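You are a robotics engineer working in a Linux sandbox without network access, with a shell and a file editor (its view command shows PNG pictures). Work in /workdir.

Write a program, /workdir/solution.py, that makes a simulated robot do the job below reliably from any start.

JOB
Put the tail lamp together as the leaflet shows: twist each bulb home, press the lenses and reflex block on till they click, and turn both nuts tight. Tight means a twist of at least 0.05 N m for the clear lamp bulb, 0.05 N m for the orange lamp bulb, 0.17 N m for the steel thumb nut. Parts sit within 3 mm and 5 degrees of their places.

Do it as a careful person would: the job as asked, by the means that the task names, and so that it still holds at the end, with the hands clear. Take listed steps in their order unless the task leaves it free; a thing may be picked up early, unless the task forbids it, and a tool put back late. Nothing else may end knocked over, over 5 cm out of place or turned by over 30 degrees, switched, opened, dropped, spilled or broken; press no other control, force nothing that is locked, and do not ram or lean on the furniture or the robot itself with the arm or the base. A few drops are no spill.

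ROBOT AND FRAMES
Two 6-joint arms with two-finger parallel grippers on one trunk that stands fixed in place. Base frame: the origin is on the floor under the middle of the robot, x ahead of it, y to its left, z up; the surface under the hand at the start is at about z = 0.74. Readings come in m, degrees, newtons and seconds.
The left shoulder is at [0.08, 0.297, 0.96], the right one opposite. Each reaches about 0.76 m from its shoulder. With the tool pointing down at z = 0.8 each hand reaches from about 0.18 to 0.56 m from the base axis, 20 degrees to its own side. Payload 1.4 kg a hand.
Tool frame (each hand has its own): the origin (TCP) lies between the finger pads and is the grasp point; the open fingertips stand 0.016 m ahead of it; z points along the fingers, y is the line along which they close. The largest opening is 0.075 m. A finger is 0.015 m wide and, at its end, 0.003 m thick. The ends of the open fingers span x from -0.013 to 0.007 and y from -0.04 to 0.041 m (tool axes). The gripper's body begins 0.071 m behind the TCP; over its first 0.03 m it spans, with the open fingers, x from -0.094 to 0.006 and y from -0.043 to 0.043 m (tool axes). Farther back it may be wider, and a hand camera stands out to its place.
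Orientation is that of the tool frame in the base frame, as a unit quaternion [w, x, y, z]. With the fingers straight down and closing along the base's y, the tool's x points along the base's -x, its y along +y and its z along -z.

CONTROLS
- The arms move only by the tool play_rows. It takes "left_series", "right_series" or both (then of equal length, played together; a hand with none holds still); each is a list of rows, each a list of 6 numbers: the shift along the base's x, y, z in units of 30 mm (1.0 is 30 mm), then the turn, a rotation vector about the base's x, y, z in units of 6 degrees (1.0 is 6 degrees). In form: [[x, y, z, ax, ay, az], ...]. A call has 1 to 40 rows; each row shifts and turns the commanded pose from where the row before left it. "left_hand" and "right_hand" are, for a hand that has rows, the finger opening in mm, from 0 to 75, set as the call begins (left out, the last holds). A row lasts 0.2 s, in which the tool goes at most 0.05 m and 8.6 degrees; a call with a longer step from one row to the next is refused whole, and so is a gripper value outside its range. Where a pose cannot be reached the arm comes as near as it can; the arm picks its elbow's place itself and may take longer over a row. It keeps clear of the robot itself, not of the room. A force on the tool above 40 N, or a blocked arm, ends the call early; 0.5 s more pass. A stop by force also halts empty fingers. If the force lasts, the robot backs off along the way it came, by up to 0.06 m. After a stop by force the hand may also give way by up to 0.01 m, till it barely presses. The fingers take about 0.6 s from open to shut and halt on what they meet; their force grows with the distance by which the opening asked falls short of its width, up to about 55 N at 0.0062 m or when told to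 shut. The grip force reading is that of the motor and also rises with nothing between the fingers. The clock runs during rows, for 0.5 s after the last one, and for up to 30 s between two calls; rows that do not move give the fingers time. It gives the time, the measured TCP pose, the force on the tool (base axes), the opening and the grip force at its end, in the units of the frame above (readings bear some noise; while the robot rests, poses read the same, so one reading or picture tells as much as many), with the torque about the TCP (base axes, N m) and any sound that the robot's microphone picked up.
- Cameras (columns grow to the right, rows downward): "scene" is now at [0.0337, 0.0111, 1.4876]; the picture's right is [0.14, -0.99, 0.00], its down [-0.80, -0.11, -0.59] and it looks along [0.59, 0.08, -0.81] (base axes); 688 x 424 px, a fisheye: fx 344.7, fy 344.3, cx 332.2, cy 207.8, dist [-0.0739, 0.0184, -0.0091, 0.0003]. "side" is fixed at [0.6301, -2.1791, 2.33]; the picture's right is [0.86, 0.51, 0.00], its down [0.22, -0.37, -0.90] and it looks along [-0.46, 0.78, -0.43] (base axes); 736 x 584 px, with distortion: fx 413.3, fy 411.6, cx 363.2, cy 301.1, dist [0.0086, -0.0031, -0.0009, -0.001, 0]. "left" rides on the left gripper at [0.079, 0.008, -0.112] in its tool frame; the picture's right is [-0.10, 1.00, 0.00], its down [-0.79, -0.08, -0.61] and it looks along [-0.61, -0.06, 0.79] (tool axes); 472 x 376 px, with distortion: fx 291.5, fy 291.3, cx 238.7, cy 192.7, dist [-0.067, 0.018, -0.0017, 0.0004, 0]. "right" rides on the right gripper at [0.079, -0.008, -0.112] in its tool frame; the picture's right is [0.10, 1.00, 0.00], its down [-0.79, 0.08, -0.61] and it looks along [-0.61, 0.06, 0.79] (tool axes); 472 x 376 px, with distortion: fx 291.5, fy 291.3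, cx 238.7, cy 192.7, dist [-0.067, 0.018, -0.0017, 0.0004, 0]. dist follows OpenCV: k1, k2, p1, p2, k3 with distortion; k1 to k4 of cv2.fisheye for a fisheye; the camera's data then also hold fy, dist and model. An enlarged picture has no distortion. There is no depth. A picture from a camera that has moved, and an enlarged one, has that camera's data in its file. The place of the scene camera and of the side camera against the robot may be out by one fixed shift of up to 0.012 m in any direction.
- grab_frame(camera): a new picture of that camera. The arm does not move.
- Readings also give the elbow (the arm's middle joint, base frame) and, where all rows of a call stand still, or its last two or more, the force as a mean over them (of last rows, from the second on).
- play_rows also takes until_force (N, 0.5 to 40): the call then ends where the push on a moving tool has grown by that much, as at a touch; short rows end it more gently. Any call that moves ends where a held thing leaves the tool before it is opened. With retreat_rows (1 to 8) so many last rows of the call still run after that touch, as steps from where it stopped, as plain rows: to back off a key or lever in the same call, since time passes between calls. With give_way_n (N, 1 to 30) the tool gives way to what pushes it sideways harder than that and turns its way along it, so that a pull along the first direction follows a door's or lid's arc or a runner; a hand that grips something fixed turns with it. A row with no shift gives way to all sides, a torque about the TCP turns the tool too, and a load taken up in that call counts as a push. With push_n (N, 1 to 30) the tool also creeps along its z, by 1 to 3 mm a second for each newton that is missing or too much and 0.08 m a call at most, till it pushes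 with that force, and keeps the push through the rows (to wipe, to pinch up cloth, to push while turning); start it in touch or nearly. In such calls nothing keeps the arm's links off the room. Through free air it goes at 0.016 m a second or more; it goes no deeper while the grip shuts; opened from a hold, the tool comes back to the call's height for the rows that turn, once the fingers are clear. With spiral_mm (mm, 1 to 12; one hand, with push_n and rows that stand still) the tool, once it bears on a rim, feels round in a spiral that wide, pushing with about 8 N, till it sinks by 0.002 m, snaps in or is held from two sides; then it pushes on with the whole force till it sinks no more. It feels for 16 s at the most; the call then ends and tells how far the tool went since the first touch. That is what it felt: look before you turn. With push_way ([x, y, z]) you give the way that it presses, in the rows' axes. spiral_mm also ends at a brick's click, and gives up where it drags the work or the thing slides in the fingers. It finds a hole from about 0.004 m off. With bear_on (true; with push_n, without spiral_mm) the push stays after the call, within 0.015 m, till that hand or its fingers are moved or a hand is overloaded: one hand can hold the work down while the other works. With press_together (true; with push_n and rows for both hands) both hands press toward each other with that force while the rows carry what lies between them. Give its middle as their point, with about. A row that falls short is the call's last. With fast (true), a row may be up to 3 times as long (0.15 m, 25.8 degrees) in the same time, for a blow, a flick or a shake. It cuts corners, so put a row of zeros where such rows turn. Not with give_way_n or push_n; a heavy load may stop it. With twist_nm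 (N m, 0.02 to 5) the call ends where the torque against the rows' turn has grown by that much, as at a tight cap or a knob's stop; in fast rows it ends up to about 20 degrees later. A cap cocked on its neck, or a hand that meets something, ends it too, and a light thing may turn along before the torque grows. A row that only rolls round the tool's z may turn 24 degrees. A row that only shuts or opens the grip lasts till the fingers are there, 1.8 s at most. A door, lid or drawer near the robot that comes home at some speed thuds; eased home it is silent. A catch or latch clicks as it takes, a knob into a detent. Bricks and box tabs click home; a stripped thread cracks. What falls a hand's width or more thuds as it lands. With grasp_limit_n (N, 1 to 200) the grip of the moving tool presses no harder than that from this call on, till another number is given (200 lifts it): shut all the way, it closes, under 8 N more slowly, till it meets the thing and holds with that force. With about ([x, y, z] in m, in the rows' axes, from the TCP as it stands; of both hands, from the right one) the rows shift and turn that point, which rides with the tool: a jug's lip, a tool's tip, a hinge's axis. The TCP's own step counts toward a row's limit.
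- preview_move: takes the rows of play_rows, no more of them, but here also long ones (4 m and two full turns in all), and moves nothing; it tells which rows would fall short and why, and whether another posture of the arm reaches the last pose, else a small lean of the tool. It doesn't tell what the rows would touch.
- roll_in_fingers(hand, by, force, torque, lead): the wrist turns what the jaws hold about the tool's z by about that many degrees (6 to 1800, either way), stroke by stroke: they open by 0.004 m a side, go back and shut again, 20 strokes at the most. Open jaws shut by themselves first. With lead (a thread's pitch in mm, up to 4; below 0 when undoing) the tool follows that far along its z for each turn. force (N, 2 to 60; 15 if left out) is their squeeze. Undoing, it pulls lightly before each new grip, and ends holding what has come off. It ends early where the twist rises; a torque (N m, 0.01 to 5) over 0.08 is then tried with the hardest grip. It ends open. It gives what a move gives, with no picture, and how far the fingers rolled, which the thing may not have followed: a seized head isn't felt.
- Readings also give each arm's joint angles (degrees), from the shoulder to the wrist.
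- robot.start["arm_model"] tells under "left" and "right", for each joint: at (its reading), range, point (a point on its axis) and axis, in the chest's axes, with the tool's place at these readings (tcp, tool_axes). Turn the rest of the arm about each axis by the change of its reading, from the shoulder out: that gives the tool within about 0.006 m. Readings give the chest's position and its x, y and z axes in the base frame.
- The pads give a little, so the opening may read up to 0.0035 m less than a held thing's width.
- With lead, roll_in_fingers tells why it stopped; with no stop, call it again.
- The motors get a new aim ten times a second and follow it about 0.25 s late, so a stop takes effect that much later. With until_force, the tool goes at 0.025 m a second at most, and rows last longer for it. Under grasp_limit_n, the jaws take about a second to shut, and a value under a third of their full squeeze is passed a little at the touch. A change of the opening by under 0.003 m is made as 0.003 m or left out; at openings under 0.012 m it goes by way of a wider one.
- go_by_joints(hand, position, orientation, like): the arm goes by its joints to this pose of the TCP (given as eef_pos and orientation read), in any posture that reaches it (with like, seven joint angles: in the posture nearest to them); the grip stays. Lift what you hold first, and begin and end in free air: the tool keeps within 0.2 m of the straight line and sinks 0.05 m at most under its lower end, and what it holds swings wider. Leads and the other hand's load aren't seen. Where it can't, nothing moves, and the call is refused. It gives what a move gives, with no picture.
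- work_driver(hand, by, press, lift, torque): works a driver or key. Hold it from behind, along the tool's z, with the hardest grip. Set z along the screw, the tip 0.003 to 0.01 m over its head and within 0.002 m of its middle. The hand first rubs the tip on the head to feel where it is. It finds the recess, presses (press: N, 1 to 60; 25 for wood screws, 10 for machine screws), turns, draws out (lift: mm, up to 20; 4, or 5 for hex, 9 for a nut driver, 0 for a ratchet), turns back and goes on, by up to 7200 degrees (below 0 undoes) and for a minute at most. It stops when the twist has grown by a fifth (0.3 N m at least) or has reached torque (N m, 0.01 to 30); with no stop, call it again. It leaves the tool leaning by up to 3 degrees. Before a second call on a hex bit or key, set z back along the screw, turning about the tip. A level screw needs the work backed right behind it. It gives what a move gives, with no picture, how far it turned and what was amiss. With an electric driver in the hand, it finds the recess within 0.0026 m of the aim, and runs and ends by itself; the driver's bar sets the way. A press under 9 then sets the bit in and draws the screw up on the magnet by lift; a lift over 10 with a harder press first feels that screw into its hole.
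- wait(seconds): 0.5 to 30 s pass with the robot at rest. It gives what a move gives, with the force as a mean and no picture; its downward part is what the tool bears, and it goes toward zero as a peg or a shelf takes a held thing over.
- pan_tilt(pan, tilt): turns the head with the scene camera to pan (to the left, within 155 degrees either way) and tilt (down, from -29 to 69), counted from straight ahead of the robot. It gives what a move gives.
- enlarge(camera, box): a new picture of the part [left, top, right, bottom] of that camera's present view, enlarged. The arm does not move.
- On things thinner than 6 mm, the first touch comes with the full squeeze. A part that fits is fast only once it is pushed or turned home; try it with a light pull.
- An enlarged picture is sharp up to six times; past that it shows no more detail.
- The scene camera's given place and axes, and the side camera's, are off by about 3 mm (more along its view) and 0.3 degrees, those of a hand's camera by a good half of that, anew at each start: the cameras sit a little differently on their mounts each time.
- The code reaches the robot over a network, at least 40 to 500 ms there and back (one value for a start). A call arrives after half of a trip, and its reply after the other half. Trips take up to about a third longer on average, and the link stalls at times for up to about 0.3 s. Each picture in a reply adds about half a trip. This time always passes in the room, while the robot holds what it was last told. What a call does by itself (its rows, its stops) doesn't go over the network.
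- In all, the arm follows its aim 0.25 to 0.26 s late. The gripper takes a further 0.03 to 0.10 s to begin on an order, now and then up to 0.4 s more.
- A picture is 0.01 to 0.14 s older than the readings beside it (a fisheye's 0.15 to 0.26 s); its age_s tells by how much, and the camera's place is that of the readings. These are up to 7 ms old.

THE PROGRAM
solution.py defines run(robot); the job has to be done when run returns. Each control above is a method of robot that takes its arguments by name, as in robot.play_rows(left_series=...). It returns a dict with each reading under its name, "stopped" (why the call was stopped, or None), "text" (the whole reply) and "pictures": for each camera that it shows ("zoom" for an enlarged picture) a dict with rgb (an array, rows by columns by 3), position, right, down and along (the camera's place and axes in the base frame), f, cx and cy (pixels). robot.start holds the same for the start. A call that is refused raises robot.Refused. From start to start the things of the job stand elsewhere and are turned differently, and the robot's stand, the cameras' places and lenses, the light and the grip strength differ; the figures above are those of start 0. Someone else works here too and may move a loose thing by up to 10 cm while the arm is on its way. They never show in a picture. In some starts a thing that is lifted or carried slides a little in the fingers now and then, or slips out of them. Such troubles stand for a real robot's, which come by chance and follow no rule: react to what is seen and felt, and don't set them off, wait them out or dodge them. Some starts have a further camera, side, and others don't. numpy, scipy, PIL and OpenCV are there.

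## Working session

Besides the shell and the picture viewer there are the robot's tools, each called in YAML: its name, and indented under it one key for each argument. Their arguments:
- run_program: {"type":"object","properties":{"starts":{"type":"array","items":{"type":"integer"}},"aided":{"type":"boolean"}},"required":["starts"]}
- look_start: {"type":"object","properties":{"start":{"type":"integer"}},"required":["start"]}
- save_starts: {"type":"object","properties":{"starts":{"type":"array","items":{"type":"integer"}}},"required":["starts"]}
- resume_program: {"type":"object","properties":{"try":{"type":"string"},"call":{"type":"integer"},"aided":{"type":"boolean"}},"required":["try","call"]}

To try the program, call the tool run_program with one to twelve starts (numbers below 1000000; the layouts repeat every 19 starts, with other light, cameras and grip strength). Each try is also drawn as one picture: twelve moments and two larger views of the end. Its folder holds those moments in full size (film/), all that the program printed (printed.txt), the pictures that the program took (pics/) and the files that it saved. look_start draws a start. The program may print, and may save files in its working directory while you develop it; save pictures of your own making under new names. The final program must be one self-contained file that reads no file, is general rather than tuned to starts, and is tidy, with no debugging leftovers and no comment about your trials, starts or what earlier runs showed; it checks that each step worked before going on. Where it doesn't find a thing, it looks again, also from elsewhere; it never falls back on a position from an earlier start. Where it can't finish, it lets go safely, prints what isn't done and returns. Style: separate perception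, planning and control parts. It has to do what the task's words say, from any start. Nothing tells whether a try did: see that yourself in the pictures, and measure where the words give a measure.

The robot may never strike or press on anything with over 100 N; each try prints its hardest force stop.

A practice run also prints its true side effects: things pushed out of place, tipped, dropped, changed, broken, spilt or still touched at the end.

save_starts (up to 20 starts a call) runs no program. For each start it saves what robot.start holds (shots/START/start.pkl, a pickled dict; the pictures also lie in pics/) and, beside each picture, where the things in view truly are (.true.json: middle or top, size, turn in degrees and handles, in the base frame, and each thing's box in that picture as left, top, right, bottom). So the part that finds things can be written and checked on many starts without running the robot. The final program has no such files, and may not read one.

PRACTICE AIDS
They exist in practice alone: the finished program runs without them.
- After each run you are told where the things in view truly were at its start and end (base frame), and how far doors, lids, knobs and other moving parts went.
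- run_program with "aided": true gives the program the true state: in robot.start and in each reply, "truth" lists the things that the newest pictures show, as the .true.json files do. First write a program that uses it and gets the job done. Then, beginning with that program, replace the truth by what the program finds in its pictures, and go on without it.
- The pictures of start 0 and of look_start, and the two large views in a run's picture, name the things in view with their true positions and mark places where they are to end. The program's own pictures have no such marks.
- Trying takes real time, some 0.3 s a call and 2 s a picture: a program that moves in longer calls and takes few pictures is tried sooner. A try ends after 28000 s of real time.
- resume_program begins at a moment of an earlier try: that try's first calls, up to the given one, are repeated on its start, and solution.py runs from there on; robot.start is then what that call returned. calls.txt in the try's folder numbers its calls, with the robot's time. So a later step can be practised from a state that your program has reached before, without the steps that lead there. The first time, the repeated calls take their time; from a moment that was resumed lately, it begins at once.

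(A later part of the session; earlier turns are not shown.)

```bash
cd /workdir && cat src/h_arm.py; cat src/f_bench.py
```

```text
# =============================================================================
# Control: the arms
# =============================================================================


class Mishap(Exception):
    """A step that went otherwise than planned."""


class Link:
    """The line to the robot: keeps the newest readings and what has been heard."""

    def __init__(self, robot):
        self.robot, self.readings, self.heard = robot, dict(robot.start), ""

    def call(self, name, **arguments):
        try:
            reply = getattr(self.robot, name)(**arguments)
        except self.robot.Refused as refusal:
            raise Mishap(f"{name} was refused: {refusal}") from refusal
        self.readings.update(reply)
        self.heard += str(reply.get("heard", ""))
        return reply

    def has_heard(self, sound):
        """Whether there was such a sound since this was last asked."""
        heard, self.heard = sound in self.heard, self.heard.replace(sound, "")
        return heard


class Calibration:
    """Kalman filter for the way from an arm's readings to where its tool truly is.

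    Its state: an offset for each joint, the sag of four joints under their load, the place of the
    arm's root, and a rest that holds only near the posture in which it was seen."""

    REST = np.r_[[0.7 * MM] * 3, [0.2 * DEG] * 3]
    PLAY = 0.8 * MM
    MASSES = (1.2, 0.8, 0.4, 0.8)       # at the elbow, the two wrist joints and in the gripper

    def __init__(self, kinematics):
        self.kinematics = kinematics
        self.state = np.r_[np.zeros(6), np.array([0.05, 0.02, 0.35, 0.05]) * DEG, np.zeros(12)]
        self.covariance = np.diag(np.r_[np.array([0.7, 1.0, 1.0, 2.0, 2.0, 2.0]) * DEG,
                                        np.array([0.04, 0.05, 0.3, 0.3]) * DEG,
                                        [6 * MM] * 2, 3 * MM, [0.3 * DEG] * 3, self.REST] ** 2)
        self.seen_at = np.zeros(6)

    def loads(self, joints):
        tool, points, axes = self.kinematics.chain(joints)
        masses = zip(self.MASSES, (points[2], points[3], points[4], points[5] + 0.07 * tool[:3, 2]), (2, 3, 4, 6))
        moments = sum(mass * (place - points) * (np.arange(6) < count)[:, None] for mass, place, count in masses)
        return np.sum(axes * np.cross(moments, -9.8 * EZ), axis=1)[1:5]

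    def offsets(self, joints):
        return self.state[:6] + np.r_[0, self.state[6:10] * self.loads(joints), 0]

    def nearness(self, joints):
        return np.exp(-np.linalg.norm(joints - self.seen_at) / (60 * DEG))

    @property
    def root(self):
        return small_motion(self.state[10:16], self.kinematics.root)

    def true_pose(self, read):
        joints = self.kinematics.solve(read)[0]
        tool = self.root @ self.kinematics.forward(joints + self.offsets(joints))
        return small_motion(self.state[16:] * self.nearness(joints), tool[:3, 3]) @ tool

    def read_pose(self, tool):
        joints = self.kinematics.solve(inverse(self.root) @ tool)[0]
        rest = self.state[16:] * self.nearness(joints - self.offsets(joints))
        joints = self.kinematics.solve(inverse(self.root) @ small_motion(-rest, tool[:3, 3]) @ tool)[0]
        return self.kinematics.forward(joints - self.offsets(joints - self.offsets(joints)))

    def _sensitivity(self, joints):
        """Moves the filter's rest to this posture; gives the tool's shift and turn for a change of state."""
        keep = np.r_[np.ones(16), np.full(6, 0.97 * self.nearness(joints))]
        self.state = self.state * np.r_[np.ones(16), np.full(6, self.nearness(joints))]
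        self.covariance = (self.covariance * np.outer(keep, keep)
                           + np.diag(np.r_[np.zeros(16), self.REST ** 2] * (1 - keep ** 2)))
        self.seen_at = joints
        true = joints + self.offsets(joints)
        jacobian, root = self.kinematics.jacobian(true), np.eye(6)
        root[:3, 3:] = np.cross(np.eye(3), self.kinematics.forward(true)[:3, 3] - self.kinematics.root).T
        return np.hstack([jacobian, jacobian[:, 1:5] * self.loads(joints), root, np.eye(6)])

    def doubt(self, read):
        """Covariance of the true pose about the TCP, after a move."""
        self.covariance[16:19, 16:19] += np.eye(3) * self.PLAY ** 2
        sensitivity = self._sensitivity(self.kinematics.solve(read)[0])
        return sensitivity @ self.covariance @ sensitivity.T

    def learn(self, read, seen, information):
        """Takes in that the tool was seen at this pose."""
        for final in (False, True):
            sensitivity = self._sensitivity(self.kinematics.solve(read)[0])
            doubt = sensitivity @ self.covariance @ sensitivity.T
            gain = self.covariance @ sensitivity.T @ np.linalg.inv(doubt)
            self.state = self.state + gain @ np.concatenate(difference(seen, self.true_pose(read)))
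            if final:
                left = np.linalg.inv(np.linalg.inv(doubt) + information)
                self.covariance = self.covariance - gain @ (doubt - left) @ gain.T


class Arm:
    """One arm: what it reads, where it truly is, and its plain moves."""

    SLACK = np.array([0.25, 0.42, 0.15, 0.12, 0.18, 0.16]) * DEG     # by which friction makes the joints trail
    BACKLASH = np.array([0.15, 0, 0, 0, 0, 0]) * DEG
    STIFFNESS = np.array([80.0, 80, 80, 10, 10, 10])                 # N m a radian

    def __init__(self, link, side):
        self.link, self.side = link, side
        self.kinematics = Kinematics(side)
        self.mirror = self.kinematics.mirror
        self.calibration = Calibration(self.kinematics)
        self.command = self.measured                        # the pose last sent
        self.aim = self.kinematics.solve(self.command)[0]   # the joints that were meant by it
        self.squeezing = False
        self.held, self.grip = None, None                   # the thing in the fingers, and its pose in tool axes

    def reading(self, name):
        return self.link.readings[f"{self.side}_{name}"]

    @property
    def measured(self):
        w, x, y, z = self.reading("orientation")
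        return pose(self.reading("eef_pos"), Rotation.from_quat([x, y, z, w]).as_matrix())

    @property
    def joints(self):
        """The joints by the motors' readings, less the gears' backlash."""
        motors = self.kinematics.solve(self.measured)[0]
        return np.clip(self.aim, motors - self.BACKLASH, motors + self.BACKLASH)

    @property
    def read(self):
        return self.kinematics.forward(self.joints)

    @property
    def tool(self):
        return self.calibration.true_pose(self.read)

    @property
    def opening(self):
        return self.reading("opening")

    @property
    def lag(self):
        """By how much the hand stays behind its aim in a clockwise turn."""
        return difference(self.read, self.kinematics.forward(self.aim))[1][2]

    def solve(self, tools):
        """Joints and their room for true poses."""
        offsets = self.calibration.offsets(np.array([0, 45, 70, 45, 0, 0]) * DEG)
        return self.kinematics.solve(inverse(self.calibration.root) @ tools, offsets)

    def nearest_joints(self, tool):
        return self.kinematics.within_limits(self.solve(tool)[0], -5 * DEG)

    def forward(self, joints):
        return self.calibration.root @ self.kinematics.forward(joints)

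    def screens(self):
        """The parts of the robot that this hand's camera sees."""
        tool = self.tool
        return [Thing("hand", FINGERS[side], tool @ pose(EY * side * self.opening / 2), 1.2 * MM)
                for side in (-1, 1)] + [Thing("hand", PALM, tool, 2 * MM), CHEST]

    def _exerting(self, joints, spot, force):
        """What the soft joints have to be told so that, standing thus, a spot of the tool exerts a force."""
        wrench = np.r_[force, np.cross(self.kinematics.forward(joints)[:3, :3] @ spot, force)]
        return joints + wrench @ self.kinematics.jacobian(joints) / self.STIFFNESS

    def _braced(self, joints):
        """The same for bearing the held thing; only the plate is heavy enough to matter."""
        if self.held and self.held.kind == "plate":
            joints = self._exerting(joints, self.grip[:3, 3], PLATE_WEIGHT * EZ)
        return self.kinematics.within_limits(joints, 0.5 * DEG)

    def drive(self, aims, opening=None, pause=1, **options):
        """Leads the joints through these readings, a row each. Tells whether a twist ended the move."""
        rows = []
        for aim in aims:
            aim = self.kinematics.within_limits(aim, 0.5 * DEG)
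            slack = self.SLACK * np.clip((aim - self.aim) / (0.02 * DEG), -1, 1)
            command = self.kinematics.forward(self._braced(aim) + slack)
            shift, angle = difference(command, self.command)
            count = int(max(np.linalg.norm(shift) / 0.049, np.linalg.norm(angle) / (8.5 * DEG))) + 1
            rows += [(np.r_[shift / 0.03, angle / (6 * DEG)] / count).tolist()] * count
            self.command, self.aim = command, aim
        rows += [[0.0] * 6] * pause
        if opening is not None:
            options[f"{self.side}_hand"] = float(np.clip(opening, 0, WIDEST) / MM)
        for first in range(0, len(rows), 40):
            before = self.opening
            reply = self.link.call("play_rows", **{f"{self.side}_series": rows[first:first + 40]}, **options)
            trouble = reply["stopped"] or ("a pose is out of reach" if aims and "out of reach" in reply["text"] else "")
            if self.held and ("left the tool" in trouble or self.opening < min(before / 2, 8 * MM)):
                trouble, self.held = f"the {self.held.kind} slipped out of the fingers", None
            if trouble:
                self.command, self.aim = self.measured, self.kinematics.solve(self.measured)[0]
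                if "torque grew" in trouble:
                    return True
                raise Mishap(trouble)
        return False

    def detour(self, tool, opening):
        """How far a true pose has to be moved forward to clear the robot's chest, by its readings too."""
        skin = laden_skin(self, opening)
        return max(depth_in_chest(carry(frame, skin)) for frame in (tool, self.calibration.read_pose(tool)))

    def follow(self, tools, trim=False, **options):
        """Leads the tool through true poses; with trim, its present miss is made up for."""
        shift, angle = np.multiply(difference(self.kinematics.forward(self.aim), self.read), trim)
        reads = [turned(shifted(self.calibration.read_pose(tool), shift + EX * self.detour(tool, self.opening)), angle)
                 for tool in tools]
        return self.drive([self.kinematics.solve(read)[0] for read in reads], **options)

    def check_unhindered(self):
        """Makes sure that nothing keeps the hand beside or above its aim."""
        x, y, z = difference(self.read, self.kinematics.forward(self.aim))[0]
        if np.linalg.norm([x, y, max(z, 0)]) > 18 * MM:
            raise Mishap(f"something is in the {self.side} hand's way")

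    def restate(self):
        """Tells the robot the commanded pose outright, since the rows lose track of it in a stop."""
        x, y, z, w = Rotation.from_matrix(self.command[:3, :3]).as_quat().tolist()
        with contextlib.suppress(Mishap):
            self.link.call("go_by_joints", hand=self.side, position=self.command[:3, 3].tolist(),
                           orientation=[w, x, y, z], like=list(self.reading("joint angles")))

    def creep(self, goal, stride=6 * MM):
        """A short, straight and exact move."""
        self.follow(straight(self.tool, goal, stride), trim=True)

    def rise(self, height):
        self.follow(straight(self.tool, shifted(self.tool, EZ * height), 10 * MM), pause=0)

    def set_fingers(self, opening, force=200):
        self.squeezing = opening == 0
        self.drive([], opening, pause=2, grasp_limit_n=force)

    def push(self, tools, spot, forces, pause=1):
        """With the tool stopped at a pose, or led through poses, exerts these forces, a row each, with a spot of it."""
        self.drive([self._exerting(self.kinematics.solve(self.calibration.read_pose(tool))[0], spot, force)
                    for tool, force in zip(np.broadcast_to(tools, (len(forces), 4, 4)), forces)], pause=pause)
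# =============================================================================
# Planning: what is where, and what goes where
# =============================================================================


@dataclass(frozen=True)
class Levels:
    """Heights of a part's foot on its way into a seat."""
    entry: float        # where it is lined up, above all that stands around
    mouths: tuple       # where it can catch
    release: float      # where the hand lets go
    rest: float         # where it then lies
    home: float         # where it is once it is fast

    @staticmethod
    def of(entry, mouths, release, rest, home):
        return Levels(entry * MM, tuple(mouth * MM for mouth in mouths), release * MM, rest * MM, home * MM)


LEVELS = {"reflector": Levels.of(56, [SOCKET_TOP + 1.5], REFLECTOR_FOOT + 0.8, REFLECTOR_FOOT, REFLECTOR_FOOT),
          "bulb": Levels.of(56, [SOCKET_TOP], BULB_FOOT + 0.7, BULB_FOOT, BULB_FOOT - 2),
          "lens": Levels.of(80, [REFLECTOR_FOOT + 23, BOSS_TOP + 0.5], PLATE_TOP + 1.2, PLATE_TOP + 1.5, PLATE_TOP),
          "block": Levels.of(80, [BOSS_TOP + 0.5], PLATE_TOP + 1.2, PLATE_TOP + 1.5, PLATE_TOP),
          "rim": Levels.of(105, [PLATE_TOP + 58], PLATE_TOP + 29, PLATE_TOP, PLATE_TOP),
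          "nut": Levels.of(60, [STUD_TOP + 0.3], STUD_TOP - 6, STUD_TOP - 6, PLATE_TOP + RIM_TOP + 0.5)}


@dataclass(eq=False)
class Seat:
    """A part's place on the plate or in the rack."""
    name: str
    kind: str
    colour: str
    x: float
    levels: Levels
    base: str = "plate"
    thing: Thing = None
    fast: bool = False
    clicked: bool = False
    failures: int = 0       # how often its part would not go home


def lamp_steps():
    """The leaflet's steps in their order; the seats of one step may be filled in any order."""
    def seats(kind, places):
        return [Seat(f"{name} {kind}", kind, colour, x * MM, LEVELS[kind]) for name, x, colour in places]

    def bays(*colours):
        return [place for place in zip(("STOP", "TURN", "BACK", "TAIL"), BAYS, colours) if place[2]]

    return [seats("reflector", bays(*["grey"] * 4)),
            seats("bulb", bays(None, "orange", None, None)),
            seats("bulb", bays("clear", None, "clear", "clear")),
            seats("lens", bays(None, "orange", "clear", None)),     # inner ones first, for the fingers' sake
            seats("lens", bays("red", None, None, "red")),
            seats("block", [("reflex", BLOCK_BAY, "red")]),
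            seats("rim", [("lamp", 0, "grey")]),
            seats("nut", zip(("left", "right"), STUDS, ["grey"] * 2))]


def rack_seats():
    levels = Levels.of(35, [RACK_TOP], *[RACK_FLOOR] * 3)
    return [Seat("rack's hole", "bulb", "any", x * MM, levels, "rack") for x in RACK_HOLES]


class Bench:
    """All that is known about the table and the things on it."""

    def __init__(self):
        self.things = []
        self.table = self.leaflet = None        # outlines on the table's plane
        self.hazards = []                       # spots around which something may stand unseen
        self.steps = lamp_steps()

    @property
    def seats(self):
        return [seat for step in self.steps for seat in step]

    def first(self, kind):
        return next((thing for thing in self.things if thing.kind == kind), None)

    @property
    def plate(self):
        return self.first("plate")

    @property
    def fitted(self):
        return [seat.thing for seat in self.seats if seat.thing]

    @property
    def lamp(self):
        return [self.plate] + self.fitted if self.plate else []

    @property
    def loose(self):
        return [thing for thing in self.things if thing not in self.lamp]

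    @property
    def parts(self):
        """The parts that are still to be fitted."""
        return [thing for thing in self.loose if thing.kind != "rack"]

    @property
    def groups(self):
        """The things, gathered into those that move together."""
        return [self.lamp] * bool(self.plate) + [[thing] for thing in self.loose]

    def whole(self, thing):
        """A thing with all that is fitted to it."""
        return self.lamp if thing is self.plate else [thing]

    def missing(self):
        wanted = list(INVENTORY)
        for thing in self.things:
            wanted.remove((thing.kind, thing.colour))
        return wanted

    def place_of(self, seat, height=None):
        """The pose of a part in a seat, by default at the height at which it is let go."""
        return self.first(seat.base).frame @ pose((seat.x, 0, seat.levels.release if height is None else height))

    def free_holes(self):
        return [seat for seat in rack_seats() if self.first("rack")
                and all(np.linalg.norm(thing.position - self.place_of(seat)[:3, 3]) > 12 * MM for thing in self.things)]

    def unseat(self, thing):
        for seat in self.seats:
            if seat.thing is thing:
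                seat.thing, seat.fast, seat.clicked, seat.failures = None, False, False, 0

    def forget(self, thing):
        self.unseat(thing)
        self.things.remove(thing)
        self.hazards.append(thing.middle)


class Terrain:
    """How high things stand on each square millimetre, drawn with several margins around them."""

    LOW, SIZE = np.array([-0.45, -1.0]), np.array([1550, 2000])
    MARGINS = (0, 2, 4, 7, 11)

    def __init__(self, bench, without=()):
        blocks = [] if bench.leaflet is None else [(240, bench.leaflet)]
        for thing in [*bench.things, *(HAZARD.at(pose((*spot[:2], TABLE))) for spot in bench.hazards)]:
            if thing not in without:
                bodies = [carry(thing.frame, solid.corners) for solid in thing.shape.solids]
                blocks += [((corners[:, 2].max() - TABLE) / MM, corners[:, :2]) for corners in bodies]
        self.heights = np.zeros((len(self.MARGINS), *self.SIZE), np.uint8)
        for top, corners in sorted(blocks, key=lambda block: block[0]):
            outline = cv2.convexHull(np.round((corners - self.LOW)[:, ::-1] / MM * 16).astype(np.int32))
            for layer, margin in zip(self.heights, self.MARGINS):
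                cv2.fillConvexPoly(layer, outline, round(top + margin), shift=4)
                if margin:
                    cv2.polylines(layer, [outline], True, round(top + margin), 2 * margin, shift=4)

    def headroom(self, points, levels):
        """How far each point lies above the things, with the margin of its level."""
        cells = np.clip(((points[..., :2] - self.LOW) / MM + 0.5).astype(np.int32), 0, self.SIZE - 1)
        return points[..., 2] - TABLE - self.heights[levels, cells[..., 0], cells[..., 1]] * MM

    def crowding(self, tools, opening, mirror):
        """For each pose of the hand: 0 where it has plenty of room, up to infinity where it touches."""
        skin, levels = hand_skin(opening, mirror)
        points = skin @ tools[:, :3, :3].transpose(0, 2, 1) + tools[:, None, :3, 3]
        free = clears_table(tools, opening, mirror) & (depth_in_chest(points) < 3 * MM)
        cost = np.where(free, 200 * depth_in_chest(points - CHEST_MARGIN), np.inf)
        for extra, price in enumerate((np.inf, 1.5, 0.7)):
            cost[(self.headroom(points, levels + extra) < 0).any(1)] += price
        return cost

    def straddling(self, tools, width, mirror):
        """For each pose of the hand, whether its fingers, shut on a part, could catch on a neighbour as wide."""
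        return np.isinf(self.crowding(tools, width - 3 * MM, mirror))

    def blindness(self, tools):
        """For each pose of the hand, how badly its camera sees the fingertips.

        They may be hidden or seen from level; worse, the camera may be behind the chest or covered by a part."""
        sight = np.linspace([64, 0, -86], [21, 0, -14], 12) * MM @ tools[:, :3, :3].transpose(0, 2, 1)
        headroom = self.headroom(sight + tools[:, None, :3, 3], 2)
        hidden, covered = (headroom < 0).any(1), ramp(headroom[:, 0], 0, -6 * MM)
        behind = ramp(sight[:, 0, 0] + tools[:, 0, 3], 0.19, 0.15)
        return np.maximum(hidden, 0.3 * ramp(sight[:, 0, 2], 25 * MM, 8 * MM)) + 4 * behind + 12 * covered


@functools.cache
def skin_of(shape, *spacings):
    """Points on each solid of a shape; the last spacing holds for all further solids."""
    return [solid.surface(spacings[min(index, len(spacings) - 1)] * MM) for index, solid in enumerate(shape.solids)]


def hand_skin(opening, mirror):
    """Points on the hand in tool axes, and the level of margin that each needs."""
    groups = [(points + EY * side * opening / 2, int(index > 1)) for side in (-1, 1)
              for index, points in enumerate(skin_of(FINGERS[side], 4, 5, 9, 14))]
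    groups += [(points, 2) for points in skin_of(PALM, 22, 40) + skin_of(BOOMS[mirror], 12, 9)]
    return (np.vstack([points for points, _ in groups]),
            np.concatenate([np.full(len(points), level) for points, level in groups]))


def laden_skin(arm, opening):
    """Points on a hand and on what it holds, in tool axes."""
    load = [carry(arm.grip, points) for points in skin_of(arm.held.shape, 14)] if arm.held else []
    return np.vstack([hand_skin(opening, arm.mirror)[0], *load])


def depth_in_chest(points):
    """How far some points have to move forward to be clear of the shelf that bears the arms."""
    x, y, z = np.moveaxis(points, -1, 0)
    depths = np.min([CHEST_FRONT - x, 0.45 - np.abs(y), 2 * (0.885 - z), 2 * (z - 0.78)], axis=0)
    return np.clip(depths.max(-1), 0, 0.03)


def clears_table(tools, opening, mirror):
    """For each pose of the hand, whether all of it keeps its margin above the table."""
    skin, levels = hand_skin(opening, mirror)
    outer = ConvexHull(skin).vertices
    return (tools[:, 2, :3] @ skin[outer].T + tools[:, 2, 3:] > TABLE + (1 + 2.5 * levels[outer]) * MM).all(1)
```

```bash
cd /workdir && cat dev/rp.py; cat dev/replay.py | head -50; ls runs/063_start800100/st | awk -F_ '$1>=850' | tr '\n' ' ' | cut -c1-2500
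```

```text
exec(open('/workdir/dev/lib.py').read())
import types
_shapes={('S',k):v for k,v in SHAPES.items()}; _shapes.update({('F',k):v for k,v in FINGERS.items()}); _shapes.update({('O',0):OPEN_FINGERS,('P',0):PALM})
class _U(pickle.Unpickler):
    def persistent_load(s,k): return None if k[0]=='R' else _shapes[k]
    def find_class(s,m,n): return globals()[n] if m=='sol' else super().find_class(m,n)
def rdir(r): return glob.glob('/workdir/runs/%s'%r.replace(':','_start'))[0]
def state(r,n,tag='eye'): return _U(open('%s/st/%04d_%s.pkl'%(rdir(r),n,tag),'rb')).load()
def picture(r,n):
    f=index(r)[n]; p=json.load(open(f)); p['rgb']=cv2.imread(f[:-4]+'png')[...,::-1]; return p
@functools.cache
def index(r):
    ns=[int(l.split()[0]) for l in open(rdir(r)+'/calls.txt') if l.split()[-1]=='enlarge']; fs=sorted(glob.glob(rdir(r)+'/pics/*_zoom.json'),key=lambda f:int(os.path.basename(f).split('_')[0]))
    return dict(zip(ns[::-1],fs[::-1]))
def eye_at(r,n):
    """fitter, eye, args of the picture taken in call n"""
    f,e,a,k=state(r,n-1); p=picture(r,n); e.camera.view=lambda frame,*a,**k: View(p,frame); return f,e,a,k
def show(f,e,k=1.5):
    A=e.arm; v=e.view(); held=[A.held.at(A.tool@A.grip)] if A.held else []
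    im=overlay(v,[t for t in f.bench.things if t is not A.held],A.screens()+held,k)
    return overlay(v,held,A.screens(),k,(0,0,255),im) if held else im
def kind_of(r,n):
    return next(l.split()[2] for l in open(rdir(r)+'/log.txt') if l[:4].strip()==str(n) and l.split()[2] in('locate','inspect'))
def scene_at(r,n):
    """fitter whose overseer replays the pictures after call n"""
    f=state(r,n,'scene'); ks=iter(sorted(k for k in index(r) if k>n)); f.overseer.camera.view=lambda frame,*a,**k: View(picture(r,next(ks)),frame); return f
exec(open('/workdir/dev/rp.py').read())
if __name__=='__main__':
    ims=[]; r=sys.argv[1]; ns=[a for a in sys.argv[2:] if a.isdigit() or ':' in a]
    for n in ns:
        if ':' in n: r=n; continue
        n=int(n); f,e,a,k=eye_at(r,n)
        try: getattr(e,kind_of(r,n))(*a,**k)
        except Mishap as m: print(n,m)
        sc=1.1 if len(ns)>2 else 1.5
        im=cv2.resize(np.ascontiguousarray(e.view().rgb[...,::-1]),None,fx=sc,fy=sc) if 'raw' in sys.argv else show(f,e,sc); cv2.putText(im,str(n),(5,20),0,.6,(0,255,255),1); ims.append(im)
    cv2.imwrite('/workdir/view/a.png',grid(ims,min(3,len(ims))))
0851_eye.pkl 0854_eye.pkl 0855_state.pkl 0865_scene.pkl 0867_scene.pkl 0867_state.pkl 0870_eye.pkl 0872_eye.pkl 0874_eye.pkl 0876_eye.pkl 0878_eye.pkl 0881_eye.pkl 0882_state.pkl 0892_scene.pkl 0894_state.pkl 0905_scene.pkl 0908_eye.pkl 0910_eye.pkl 0912_eye.pkl 0914_eye.pkl 0917_eye.pkl 0918_state.pkl 0928_scene.pkl 0930_scene.pkl 0930_state.pkl 0933_eye.pkl 0935_eye.pkl 0937_eye.pkl 0940_eye.pkl 0948_state.pkl 0950_scene.pkl 0954_eye.pkl 0956_eye.pkl 0958_eye.pkl 0960_eye.pkl 0962_eye.pkl 0965_eye.pkl 0967_eye.pkl 0968_eye.pkl 0970_eye.pkl 0972_eye.pkl 0974_eye.pkl 0976_eye.pkl 0978_eye.pkl 0980_eye.pkl 0981_eye.pkl 0983_eye.pkl 0987_eye.pkl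 0988_state.pkl 0989_eye.pkl 0991_eye.pkl 0993_eye.pkl 1001_state.pkl 1004_scene.pkl 1006_state.pkl 1007_eye.pkl 1009_eye.pkl 1011_eye.pkl 1017_state.pkl 1020_scene.pkl 1022_state.pkl 1023_eye.pkl 1025_eye.pkl 1027_eye.pkl 1035_state.pkl 1036_eye.pkl 1038_eye.pkl 1046_state.pkl 1047_eye.pkl 1049_eye.pkl 1051_eye.pkl 1059_state.pkl 1060_eye.pkl 1062_eye.pkl 1067_state.pkl 1068_eye.pkl 1070_eye.pkl 1072_eye.pkl 1080_state.pkl 1083_scene.pkl 1085_state.pkl 1086_eye.pkl 1088_eye.pkl 1090_eye.pkl 1098_state.pkl 1099_eye.pkl 1101_eye.pkl 1103_eye.pkl 1111_state.pkl 1112_eye.pkl 1114_eye.pkl 1116_eye.pkl 1124_state.pkl 1125_eye.pkl 1127_eye.pkl 1129_eye.pkl 1134_state.pkl 1135_eye.pkl 1137_eye.pkl 1139_eye.pkl 1142_eye.pkl 1143_state.pkl 1153_scene.pkl 1155_scene.pkl 1155_state.pkl 1159_eye.pkl 1161_eye.pkl 1163_eye.pkl 1166_eye.pkl 1167_state.pkl 1178_scene.pkl 1180_scene.pkl 1180_state.pkl 1184_eye.pkl 1186_eye.pkl 1188_eye.pkl 1190_eye.pkl 1193_eye.pkl 1195_eye.pkl 1196_eye.pkl 
```

```bash
cd /workdir && cat dev/dbg.py; ls dev; cat dev/ed.py
```

```text
import sys,glob
# usage: dbg.py "stop='lens',mishaps=1" : debug build
src='\n\n\n'.join(open(f).read().strip('\n') for f in sorted(glob.glob('/workdir/src/*.py'))+['/workdir/dev/z_debug.py']+sys.argv[2:])+'\nCONFIG=dict(%s)\n'%sys.argv[1]+"CONFIG.update(CONFIG.get('per',{}).get(int(os.getcwd().split('start')[-1].split('_')[0]),{}))\n"
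compile(src,'s','exec'); open('/workdir/solution.py','w').write(src)
armfit.py
aug.py
bias.py
brief
build.py
bundle.py
ch.py
dbg.py
draw.py
drift.py
ds.py
ed.py
ends.py
fingerfit.py
fit0.py
layouts.py
lg
lib.py
mont.py
montage0.py
off.py
plan_test.py
play.py
plot.py
pshapes.py
pt
reach.py
rect.py
replay.py
rp.py
sc.py
sum.sh
survey_test.py
t.py
z_debug.py
import glob
def sub(f,a,b,n=1):
    f=glob.glob('/workdir/src/%s*'%f)[0] if len(f)==1 else f
    s=open(f).read(); assert a in s,(f,a); open(f,'w').write(s.replace(a,b,n))
def span(f,a,b,new):
    f=glob.glob('/workdir/src/%s*'%f)[0] if len(f)==1 else f
    s=open(f).read(); i=s.index(a); j=s.index(b,i+1) if b else len(s); open(f,'w').write(s[:i]+new+s[j:])
```

```bash
cd /workdir && python dev/replay.py 063:800100 979 981 982 984 988 990 2>&1 | tail; cat src/i_eyes.py
```

```text
# =============================================================================
# Control: looking
# =============================================================================

FEW_POINTS = 20             # a thing with fewer edge points in sight counts as hidden
UNLIKELY_MISS = 11 * MM     # a calibrated hand is seldom as far from where it is taken to be


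def camera_frame(picture):
    left, _, right = np.linalg.svd(np.stack([picture["right"], picture["down"], picture["along"]], axis=1))
    return pose(picture["position"], left @ right)


def search(bench, finder, least=SURE):
    """Adds to the bench those missing things that a finder finds, and gives them."""
    found = []
    for kind, colour in bench.missing():
        seats = bench.free_holes() if kind == "bulb" else []
        if thing := finder.find(kind, colour, [bench.place_of(seat) for seat in seats], least):
            for things in (bench.things, finder.known, found):
                things.append(thing)
    return found


def question(thing):
    """Has a thing looked for again, unless that has been done before."""
    if not thing.questioned:
        thing.questioned = True
        raise Mishap(f"the {thing.kind} may have been moved")


class Camera:
    """Takes pictures without distortion."""

    def __init__(self, link, name):
        picture = link.readings["pictures"][name]
        self.link, self.name, self.frame = link, name, camera_frame(picture)
        self.size = np.array(picture["rgb"].shape[1::-1])
        self.focal, self.centre = picture["f"], np.array([picture["cx"], picture["cy"]])
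        self.fisheye, self.bulge = picture.get("model") == "fisheye", picture.get("dist", [0.0])[0]

    def view(self, frame, point=None, width=None):
        """The whole picture, or a part of it, so many pixels wide, around a point."""
        corner, size = np.zeros(2), self.size
        if point is not None:
            local = carry(inverse(frame), point)
            slope = np.hypot(*local[:2]) / local[2]
            slope = np.arctan(slope) if self.fisheye else slope
            pixel = self.centre + self.focal * slope * (1 + self.bulge * slope ** 2) * unit(local[:2])
            size = np.minimum(width * (np.ones(2) if self.fisheye else self.size / self.size[0]), self.size)
            corner = np.clip(pixel - size / 2, 0, self.size - size)
        box = np.r_[corner, corner + size].astype(int).tolist()
        return View(self.link.call("enlarge", camera=self.name, box=box)["pictures"]["zoom"], frame)


class Overseer:
    """Keeps track of the things on the table with the scene camera. The arms have to be out of its way."""

    RANGE = np.array([(0.12, -0.85), (1.0, 0.75)])
    COARSE = (300, [(0.52, 0.3), (0.52, -0.3)])
    FINE = (190, [(0.74, 0.54), (0.7, 0.17), (0.7, -0.17), (0.74, -0.54),
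                  (0.38, 0.46), (0.38, 0.14), (0.38, -0.14), (0.38, -0.46)])
    GAZES = ((0, 60), (25, 50), (-25, 50))

    def __init__(self, link, bench):
        self.link, self.bench, self.camera = link, bench, Camera(link, "scene")
        self.gazes = 0

    def view(self, point, width):
        return self.camera.view(self.camera.frame, point, width)

    def _views(self, width, spots):
        return [self.view((x, y, TABLE), width) for x, y in spots]

    def _finder(self, views):
        chart, bench = Chart(views, *self.RANGE), self.bench
        if not bench.plate:
            bench.table = chart.table_outline()
            if bench.table is None:
                raise Mishap("the table is not to be seen")
            bench.leaflet = chart.leaflet_outline(bench.table)
        return Finder(chart, bench.table, bench.leaflet, bench.things)

    def look_anew(self):
        """Turns the head another way, finds out how high the camera truly is, and takes stock."""
        pan, tilt = self.GAZES[self.gazes % len(self.GAZES)]
        self.gazes += 1
        self.link.call("pan_tilt", pan=pan, tilt=tilt)
        self.link.call("wait", seconds=0.5)
        self.camera.frame = camera_frame(self.link.call("grab_frame", camera="scene")["pictures"]["scene"])
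        views = self._views(*self.FINE)
        finder = self._finder(views)
        if not self.bench.things:
            search(self.bench, finder)
        if self.bench.things:
            eye = Leeway(self.bench.things, finder.chart.eye, spread(10 * MM, 0.3 * DEG))
            slides = [sliding(group, 4 * MM, 1 * DEG) for group in self.bench.groups]
            align(finder.chart, self.bench.things, [], [eye, *slides])
            self.camera.frame = inverse(eye.motion) @ self.camera.frame
            for slide in slides:
                slide.apply()
        for view in views:
            view.frame = self.camera.frame
        self._verify(self._finder(views))
        search(self.bench, self._finder(views))

    def take_stock(self):
        """Makes sure of the known things' places, and looks for those that are missing."""
        if self.bench.missing() or self._doubtful(self._finder(self._views(*self.COARSE))):
            finder = self._finder(self._views(*self.FINE))
            self._verify(finder)
            search(self.bench, finder)
        self.bench.hazards.clear()

    def _doubtful(self, finder):
        doubtful = [group[0] for group in self.bench.groups if finder.confirm(group) < SURE]
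        for thing in self.bench.things:
            thing.doubt = thing.doubt if thing in doubtful else 1 * MM
        return doubtful

    def _verify(self, finder):
        for thing in self._doubtful(finder):
            if thing is self.bench.plate:
                self._follow_lamp(finder)
            elif thing in self.bench.parts and not thing.scouted:
                self.bench.forget(thing)
        finder.known = list(self.bench.things)

    def _follow_lamp(self, finder):
        finder.known = self.bench.loose
        plate = finder.find("plate", "grey", least=0) or self.bench.plate
        moved = [thing.at(plate.frame @ inverse(self.bench.plate.frame) @ thing.frame) for thing in self.bench.lamp]
        if finder.confirm(moved) > SURE:
            for thing, there in zip(self.bench.lamp, moved):
                thing.frame = there.frame


class HandEye:
    """Finds out with a hand's camera where the hand is among the things, and how it holds a part."""

    def __init__(self, link, bench, arm):
        self.bench, self.arm, self.camera = bench, arm, Camera(link, arm.side)
        self.mount = inverse(arm.read) @ self.camera.frame

    def view(self, point=None, width=None):
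        return self.camera.view(self.arm.tool @ self.mount, point, width)

    def learn_mount(self):
        """Corrects the camera's place on the hand by the wide open fingers; tells whether they showed well."""
        view, tool = self.view(), self.arm.tool
        fingers = Thing("hand", OPEN_FINGERS, tool)
        leeway = Leeway([fingers], view.eye, spread(2 * MM, 0.2 * DEG))
        support = align(view, [fingers], [], [leeway]).support()
        if support > 0.7:
            self.mount = inverse(tool) @ inverse(leeway.motion) @ view.frame
        return support > 0.85

    def look_for_missing(self):
        """Searches the stretch of table that lies before this camera."""
        bench, view = self.bench, self.view()
        chart = Chart([view], view.eye[:2] - 0.42, view.eye[:2] + 0.42)
        finder = Finder(chart, bench.table, bench.leaflet, bench.things + self.arm.screens())
        for thing in search(bench, finder, SURE_NEAR):
            thing.doubt, thing.scouted = 6 * MM, True

    def _fit(self, view, focus, freedom, doubt, stray):
        """Fits all that may show, with the hand's pose in some doubt and the focus astray by about so much."""
        arm = self.arm
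        groups = sorted((group for group in self.bench.groups
                         if arm.held not in group and (focus in group or any(map(view.may_show, group)))),
                        key=lambda group: focus not in group)
        things = [thing for group in groups for thing in group]
        doubts = [max(group[0].doubt, stray * (focus in group)) for group in groups]
        leeways = [sliding(group, max(shift, 1 * MM), 1.5 * shift / group[0].shape.radius)
                   for group, shift in zip(groups, doubts)]
        if freedom is not None:
            leeways.insert(0, Leeway([focus], focus.position, freedom))
        leeways.insert(0, Leeway(things, arm.tool[:3, 3], doubt))
        screens = arm.screens() + ([replace(arm.held, frame=arm.tool @ arm.grip, swell=2 * MM)] if arm.held else [])
        return align(view, things, screens, leeways, searches=2), leeways

    def _covered(self, view):
        """Whether a known thing stands right before the camera."""
        ahead = carry(view.frame, np.array([EZ * 45 * MM]))
        return any(thing.hides(view.eye, ahead, 2 * MM)[0] for thing in self.bench.things if thing is not self.arm.held)

    def locate(self, focus, freedom=None):
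        """Brings the hand's pose and the things' places into agreement with a picture.

        The focus has to show, unless the camera is covered; then the last picture's findings hold.
        freedom is a covariance by which the focus may lie otherwise than its group."""
        arm, view, sought, tries = self.arm, self.view(), self.bench.whole(focus), []
        doubt = arm.calibration.doubt(arm.read)
        for scale, shift, stray in ((2, 1.2, 0), (6, 3, 0), (1, 0.3, 0), (2, 1.2, 5), (16, 7, 7)):
            fit, leeways = self._fit(view, focus, freedom, scale * doubt + spread(shift * MM, 0.1 * shift * DEG),
                                     stray * MM)
            shown = fit.support(sought if fit.sought(sought) > FEW_POINTS else None)
            merit = fit.support() + 0.3 * shown - 0.004 * (shift + stray)
            tries.append((merit, min(fit.support(), shown), fit, leeways))
            if min(fit.support(), shown + 0.1) > 0.75:
                break
        _, support, fit, (eye, *leeways) = max(tries, key=lambda found: found[0])
        if support < 0.45:
            if self._covered(view):
                return fit
            if focus in self.bench.parts:
                self.bench.forget(focus)
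            raise Mishap(f"the {focus.kind} does not show where it should be")
        seen = inverse(eye.motion) @ arm.tool
        if focus in self.bench.parts and np.linalg.norm(difference(seen, arm.tool)[0]) > UNLIKELY_MISS:
            question(focus)
        information = np.linalg.inv(np.linalg.inv(fit.information / 6 + np.eye(6)) + spread(0.3 * MM, 0.2 * DEG))
        arm.calibration.learn(arm.read, seen, information)
        for leeway in reversed(leeways):
            leeway.apply()
        return fit

    def check_surroundings(self, focus=None):
        """Locates the focus, if any, and makes sure that no loose part in view has been moved."""
        fit = self.locate(focus) if focus else self._fit(self.view(), None, None, spread(4 * MM, 0.5 * DEG), 0)[0]
        whole = self.bench.whole(focus)
        if focus and fit.sought(whole) > FEW_POINTS and fit.support(whole) < 0.65:
            question(focus)
        for part in self.bench.parts:
            if not part.questioned and fit.sought([part]) > 1.5 * FEW_POINTS and fit.support([part]) < 0.2:
                part.questioned = True
                self.bench.hazards.append(part.middle)
                raise Mishap(f"a {part.kind} nearby may have been moved")

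    def check_lie(self, thing):
        """Makes sure from close by that a part on the table lies on the side that it was taken to lie on."""
        view, screens = self.view(thing.middle, 130), self.arm.screens()
        screens += [other for other in self.bench.things if other is not thing]
        scores = {}
        for rotation in [thing.frame[:3, :3]] + [rotation for lie in LIES[thing.kind] for rotation in turns_of(*lie)]:
            other = thing.at(resting(thing.shape, rotation, thing.middle))
            leeway = Leeway([other], other.middle, spread(3 * MM, [0, 0, 6 * DEG]))
            scores[other] = align(view, [other], screens, [leeway]).support() + 0.03 * (not scores)
            leeway.apply()
        best = max(scores, key=scores.get)
        if scores[best] > 0.6 and angle_between(best.frame[:3, 2], thing.frame[:3, 2]) > 20 * DEG:
            thing.frame, thing.doubt = settled(best), 3 * MM
            raise Mishap(f"the {thing.kind} lies otherwise than it seemed to")

    def inspect(self):
        """Measures how the held part sits in the fingers."""
        arm, tool = self.arm, self.arm.tool
        part = arm.held.at(tool @ arm.grip)
        view, tries = self.view(part.middle, 80 + 5 * part.shape.radius / MM), []
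        screens = arm.screens() + [thing for thing in self.bench.fitted if thing.kind in ("lens", "block")]
        play = 2.0 if SYMMETRY[part.kind] > 4 else 0.5
        for scale, slid, distrust in ((0.4, 0, 0.0), (1, 0, 0.05), (3, 0, 0.12), (7, 0, 0.2),
                                      (2, 0.2, 0.16), (2, 0.4, 0.18)):
            guess = part.at(shifted(part.frame, -EZ * slid * np.ptp(part.corners[:, 2])))
            leeway = Leeway([guess], carry(tool, PAD), spread(np.array([2, 0.7, 2]) * scale * MM,
                                                              np.array([play, 4, play]) * scale * DEG, tool[:3, :3]))
            fit = align(view, [guess], screens, [leeway])
            if not tries and fit.sought() < 2 * FEW_POINTS:
                return
            tries.append((fit.support() - distrust, leeway.motion @ guess.frame))
            if tries[-1][0] > 0.76:
                break
        support, frame = max(tries, key=lambda found: found[0])
        if support < 0.42:
            raise Mishap(f"the {part.kind} does not sit in the fingers as it should")
        arm.grip = inverse(tool) @ frame
```

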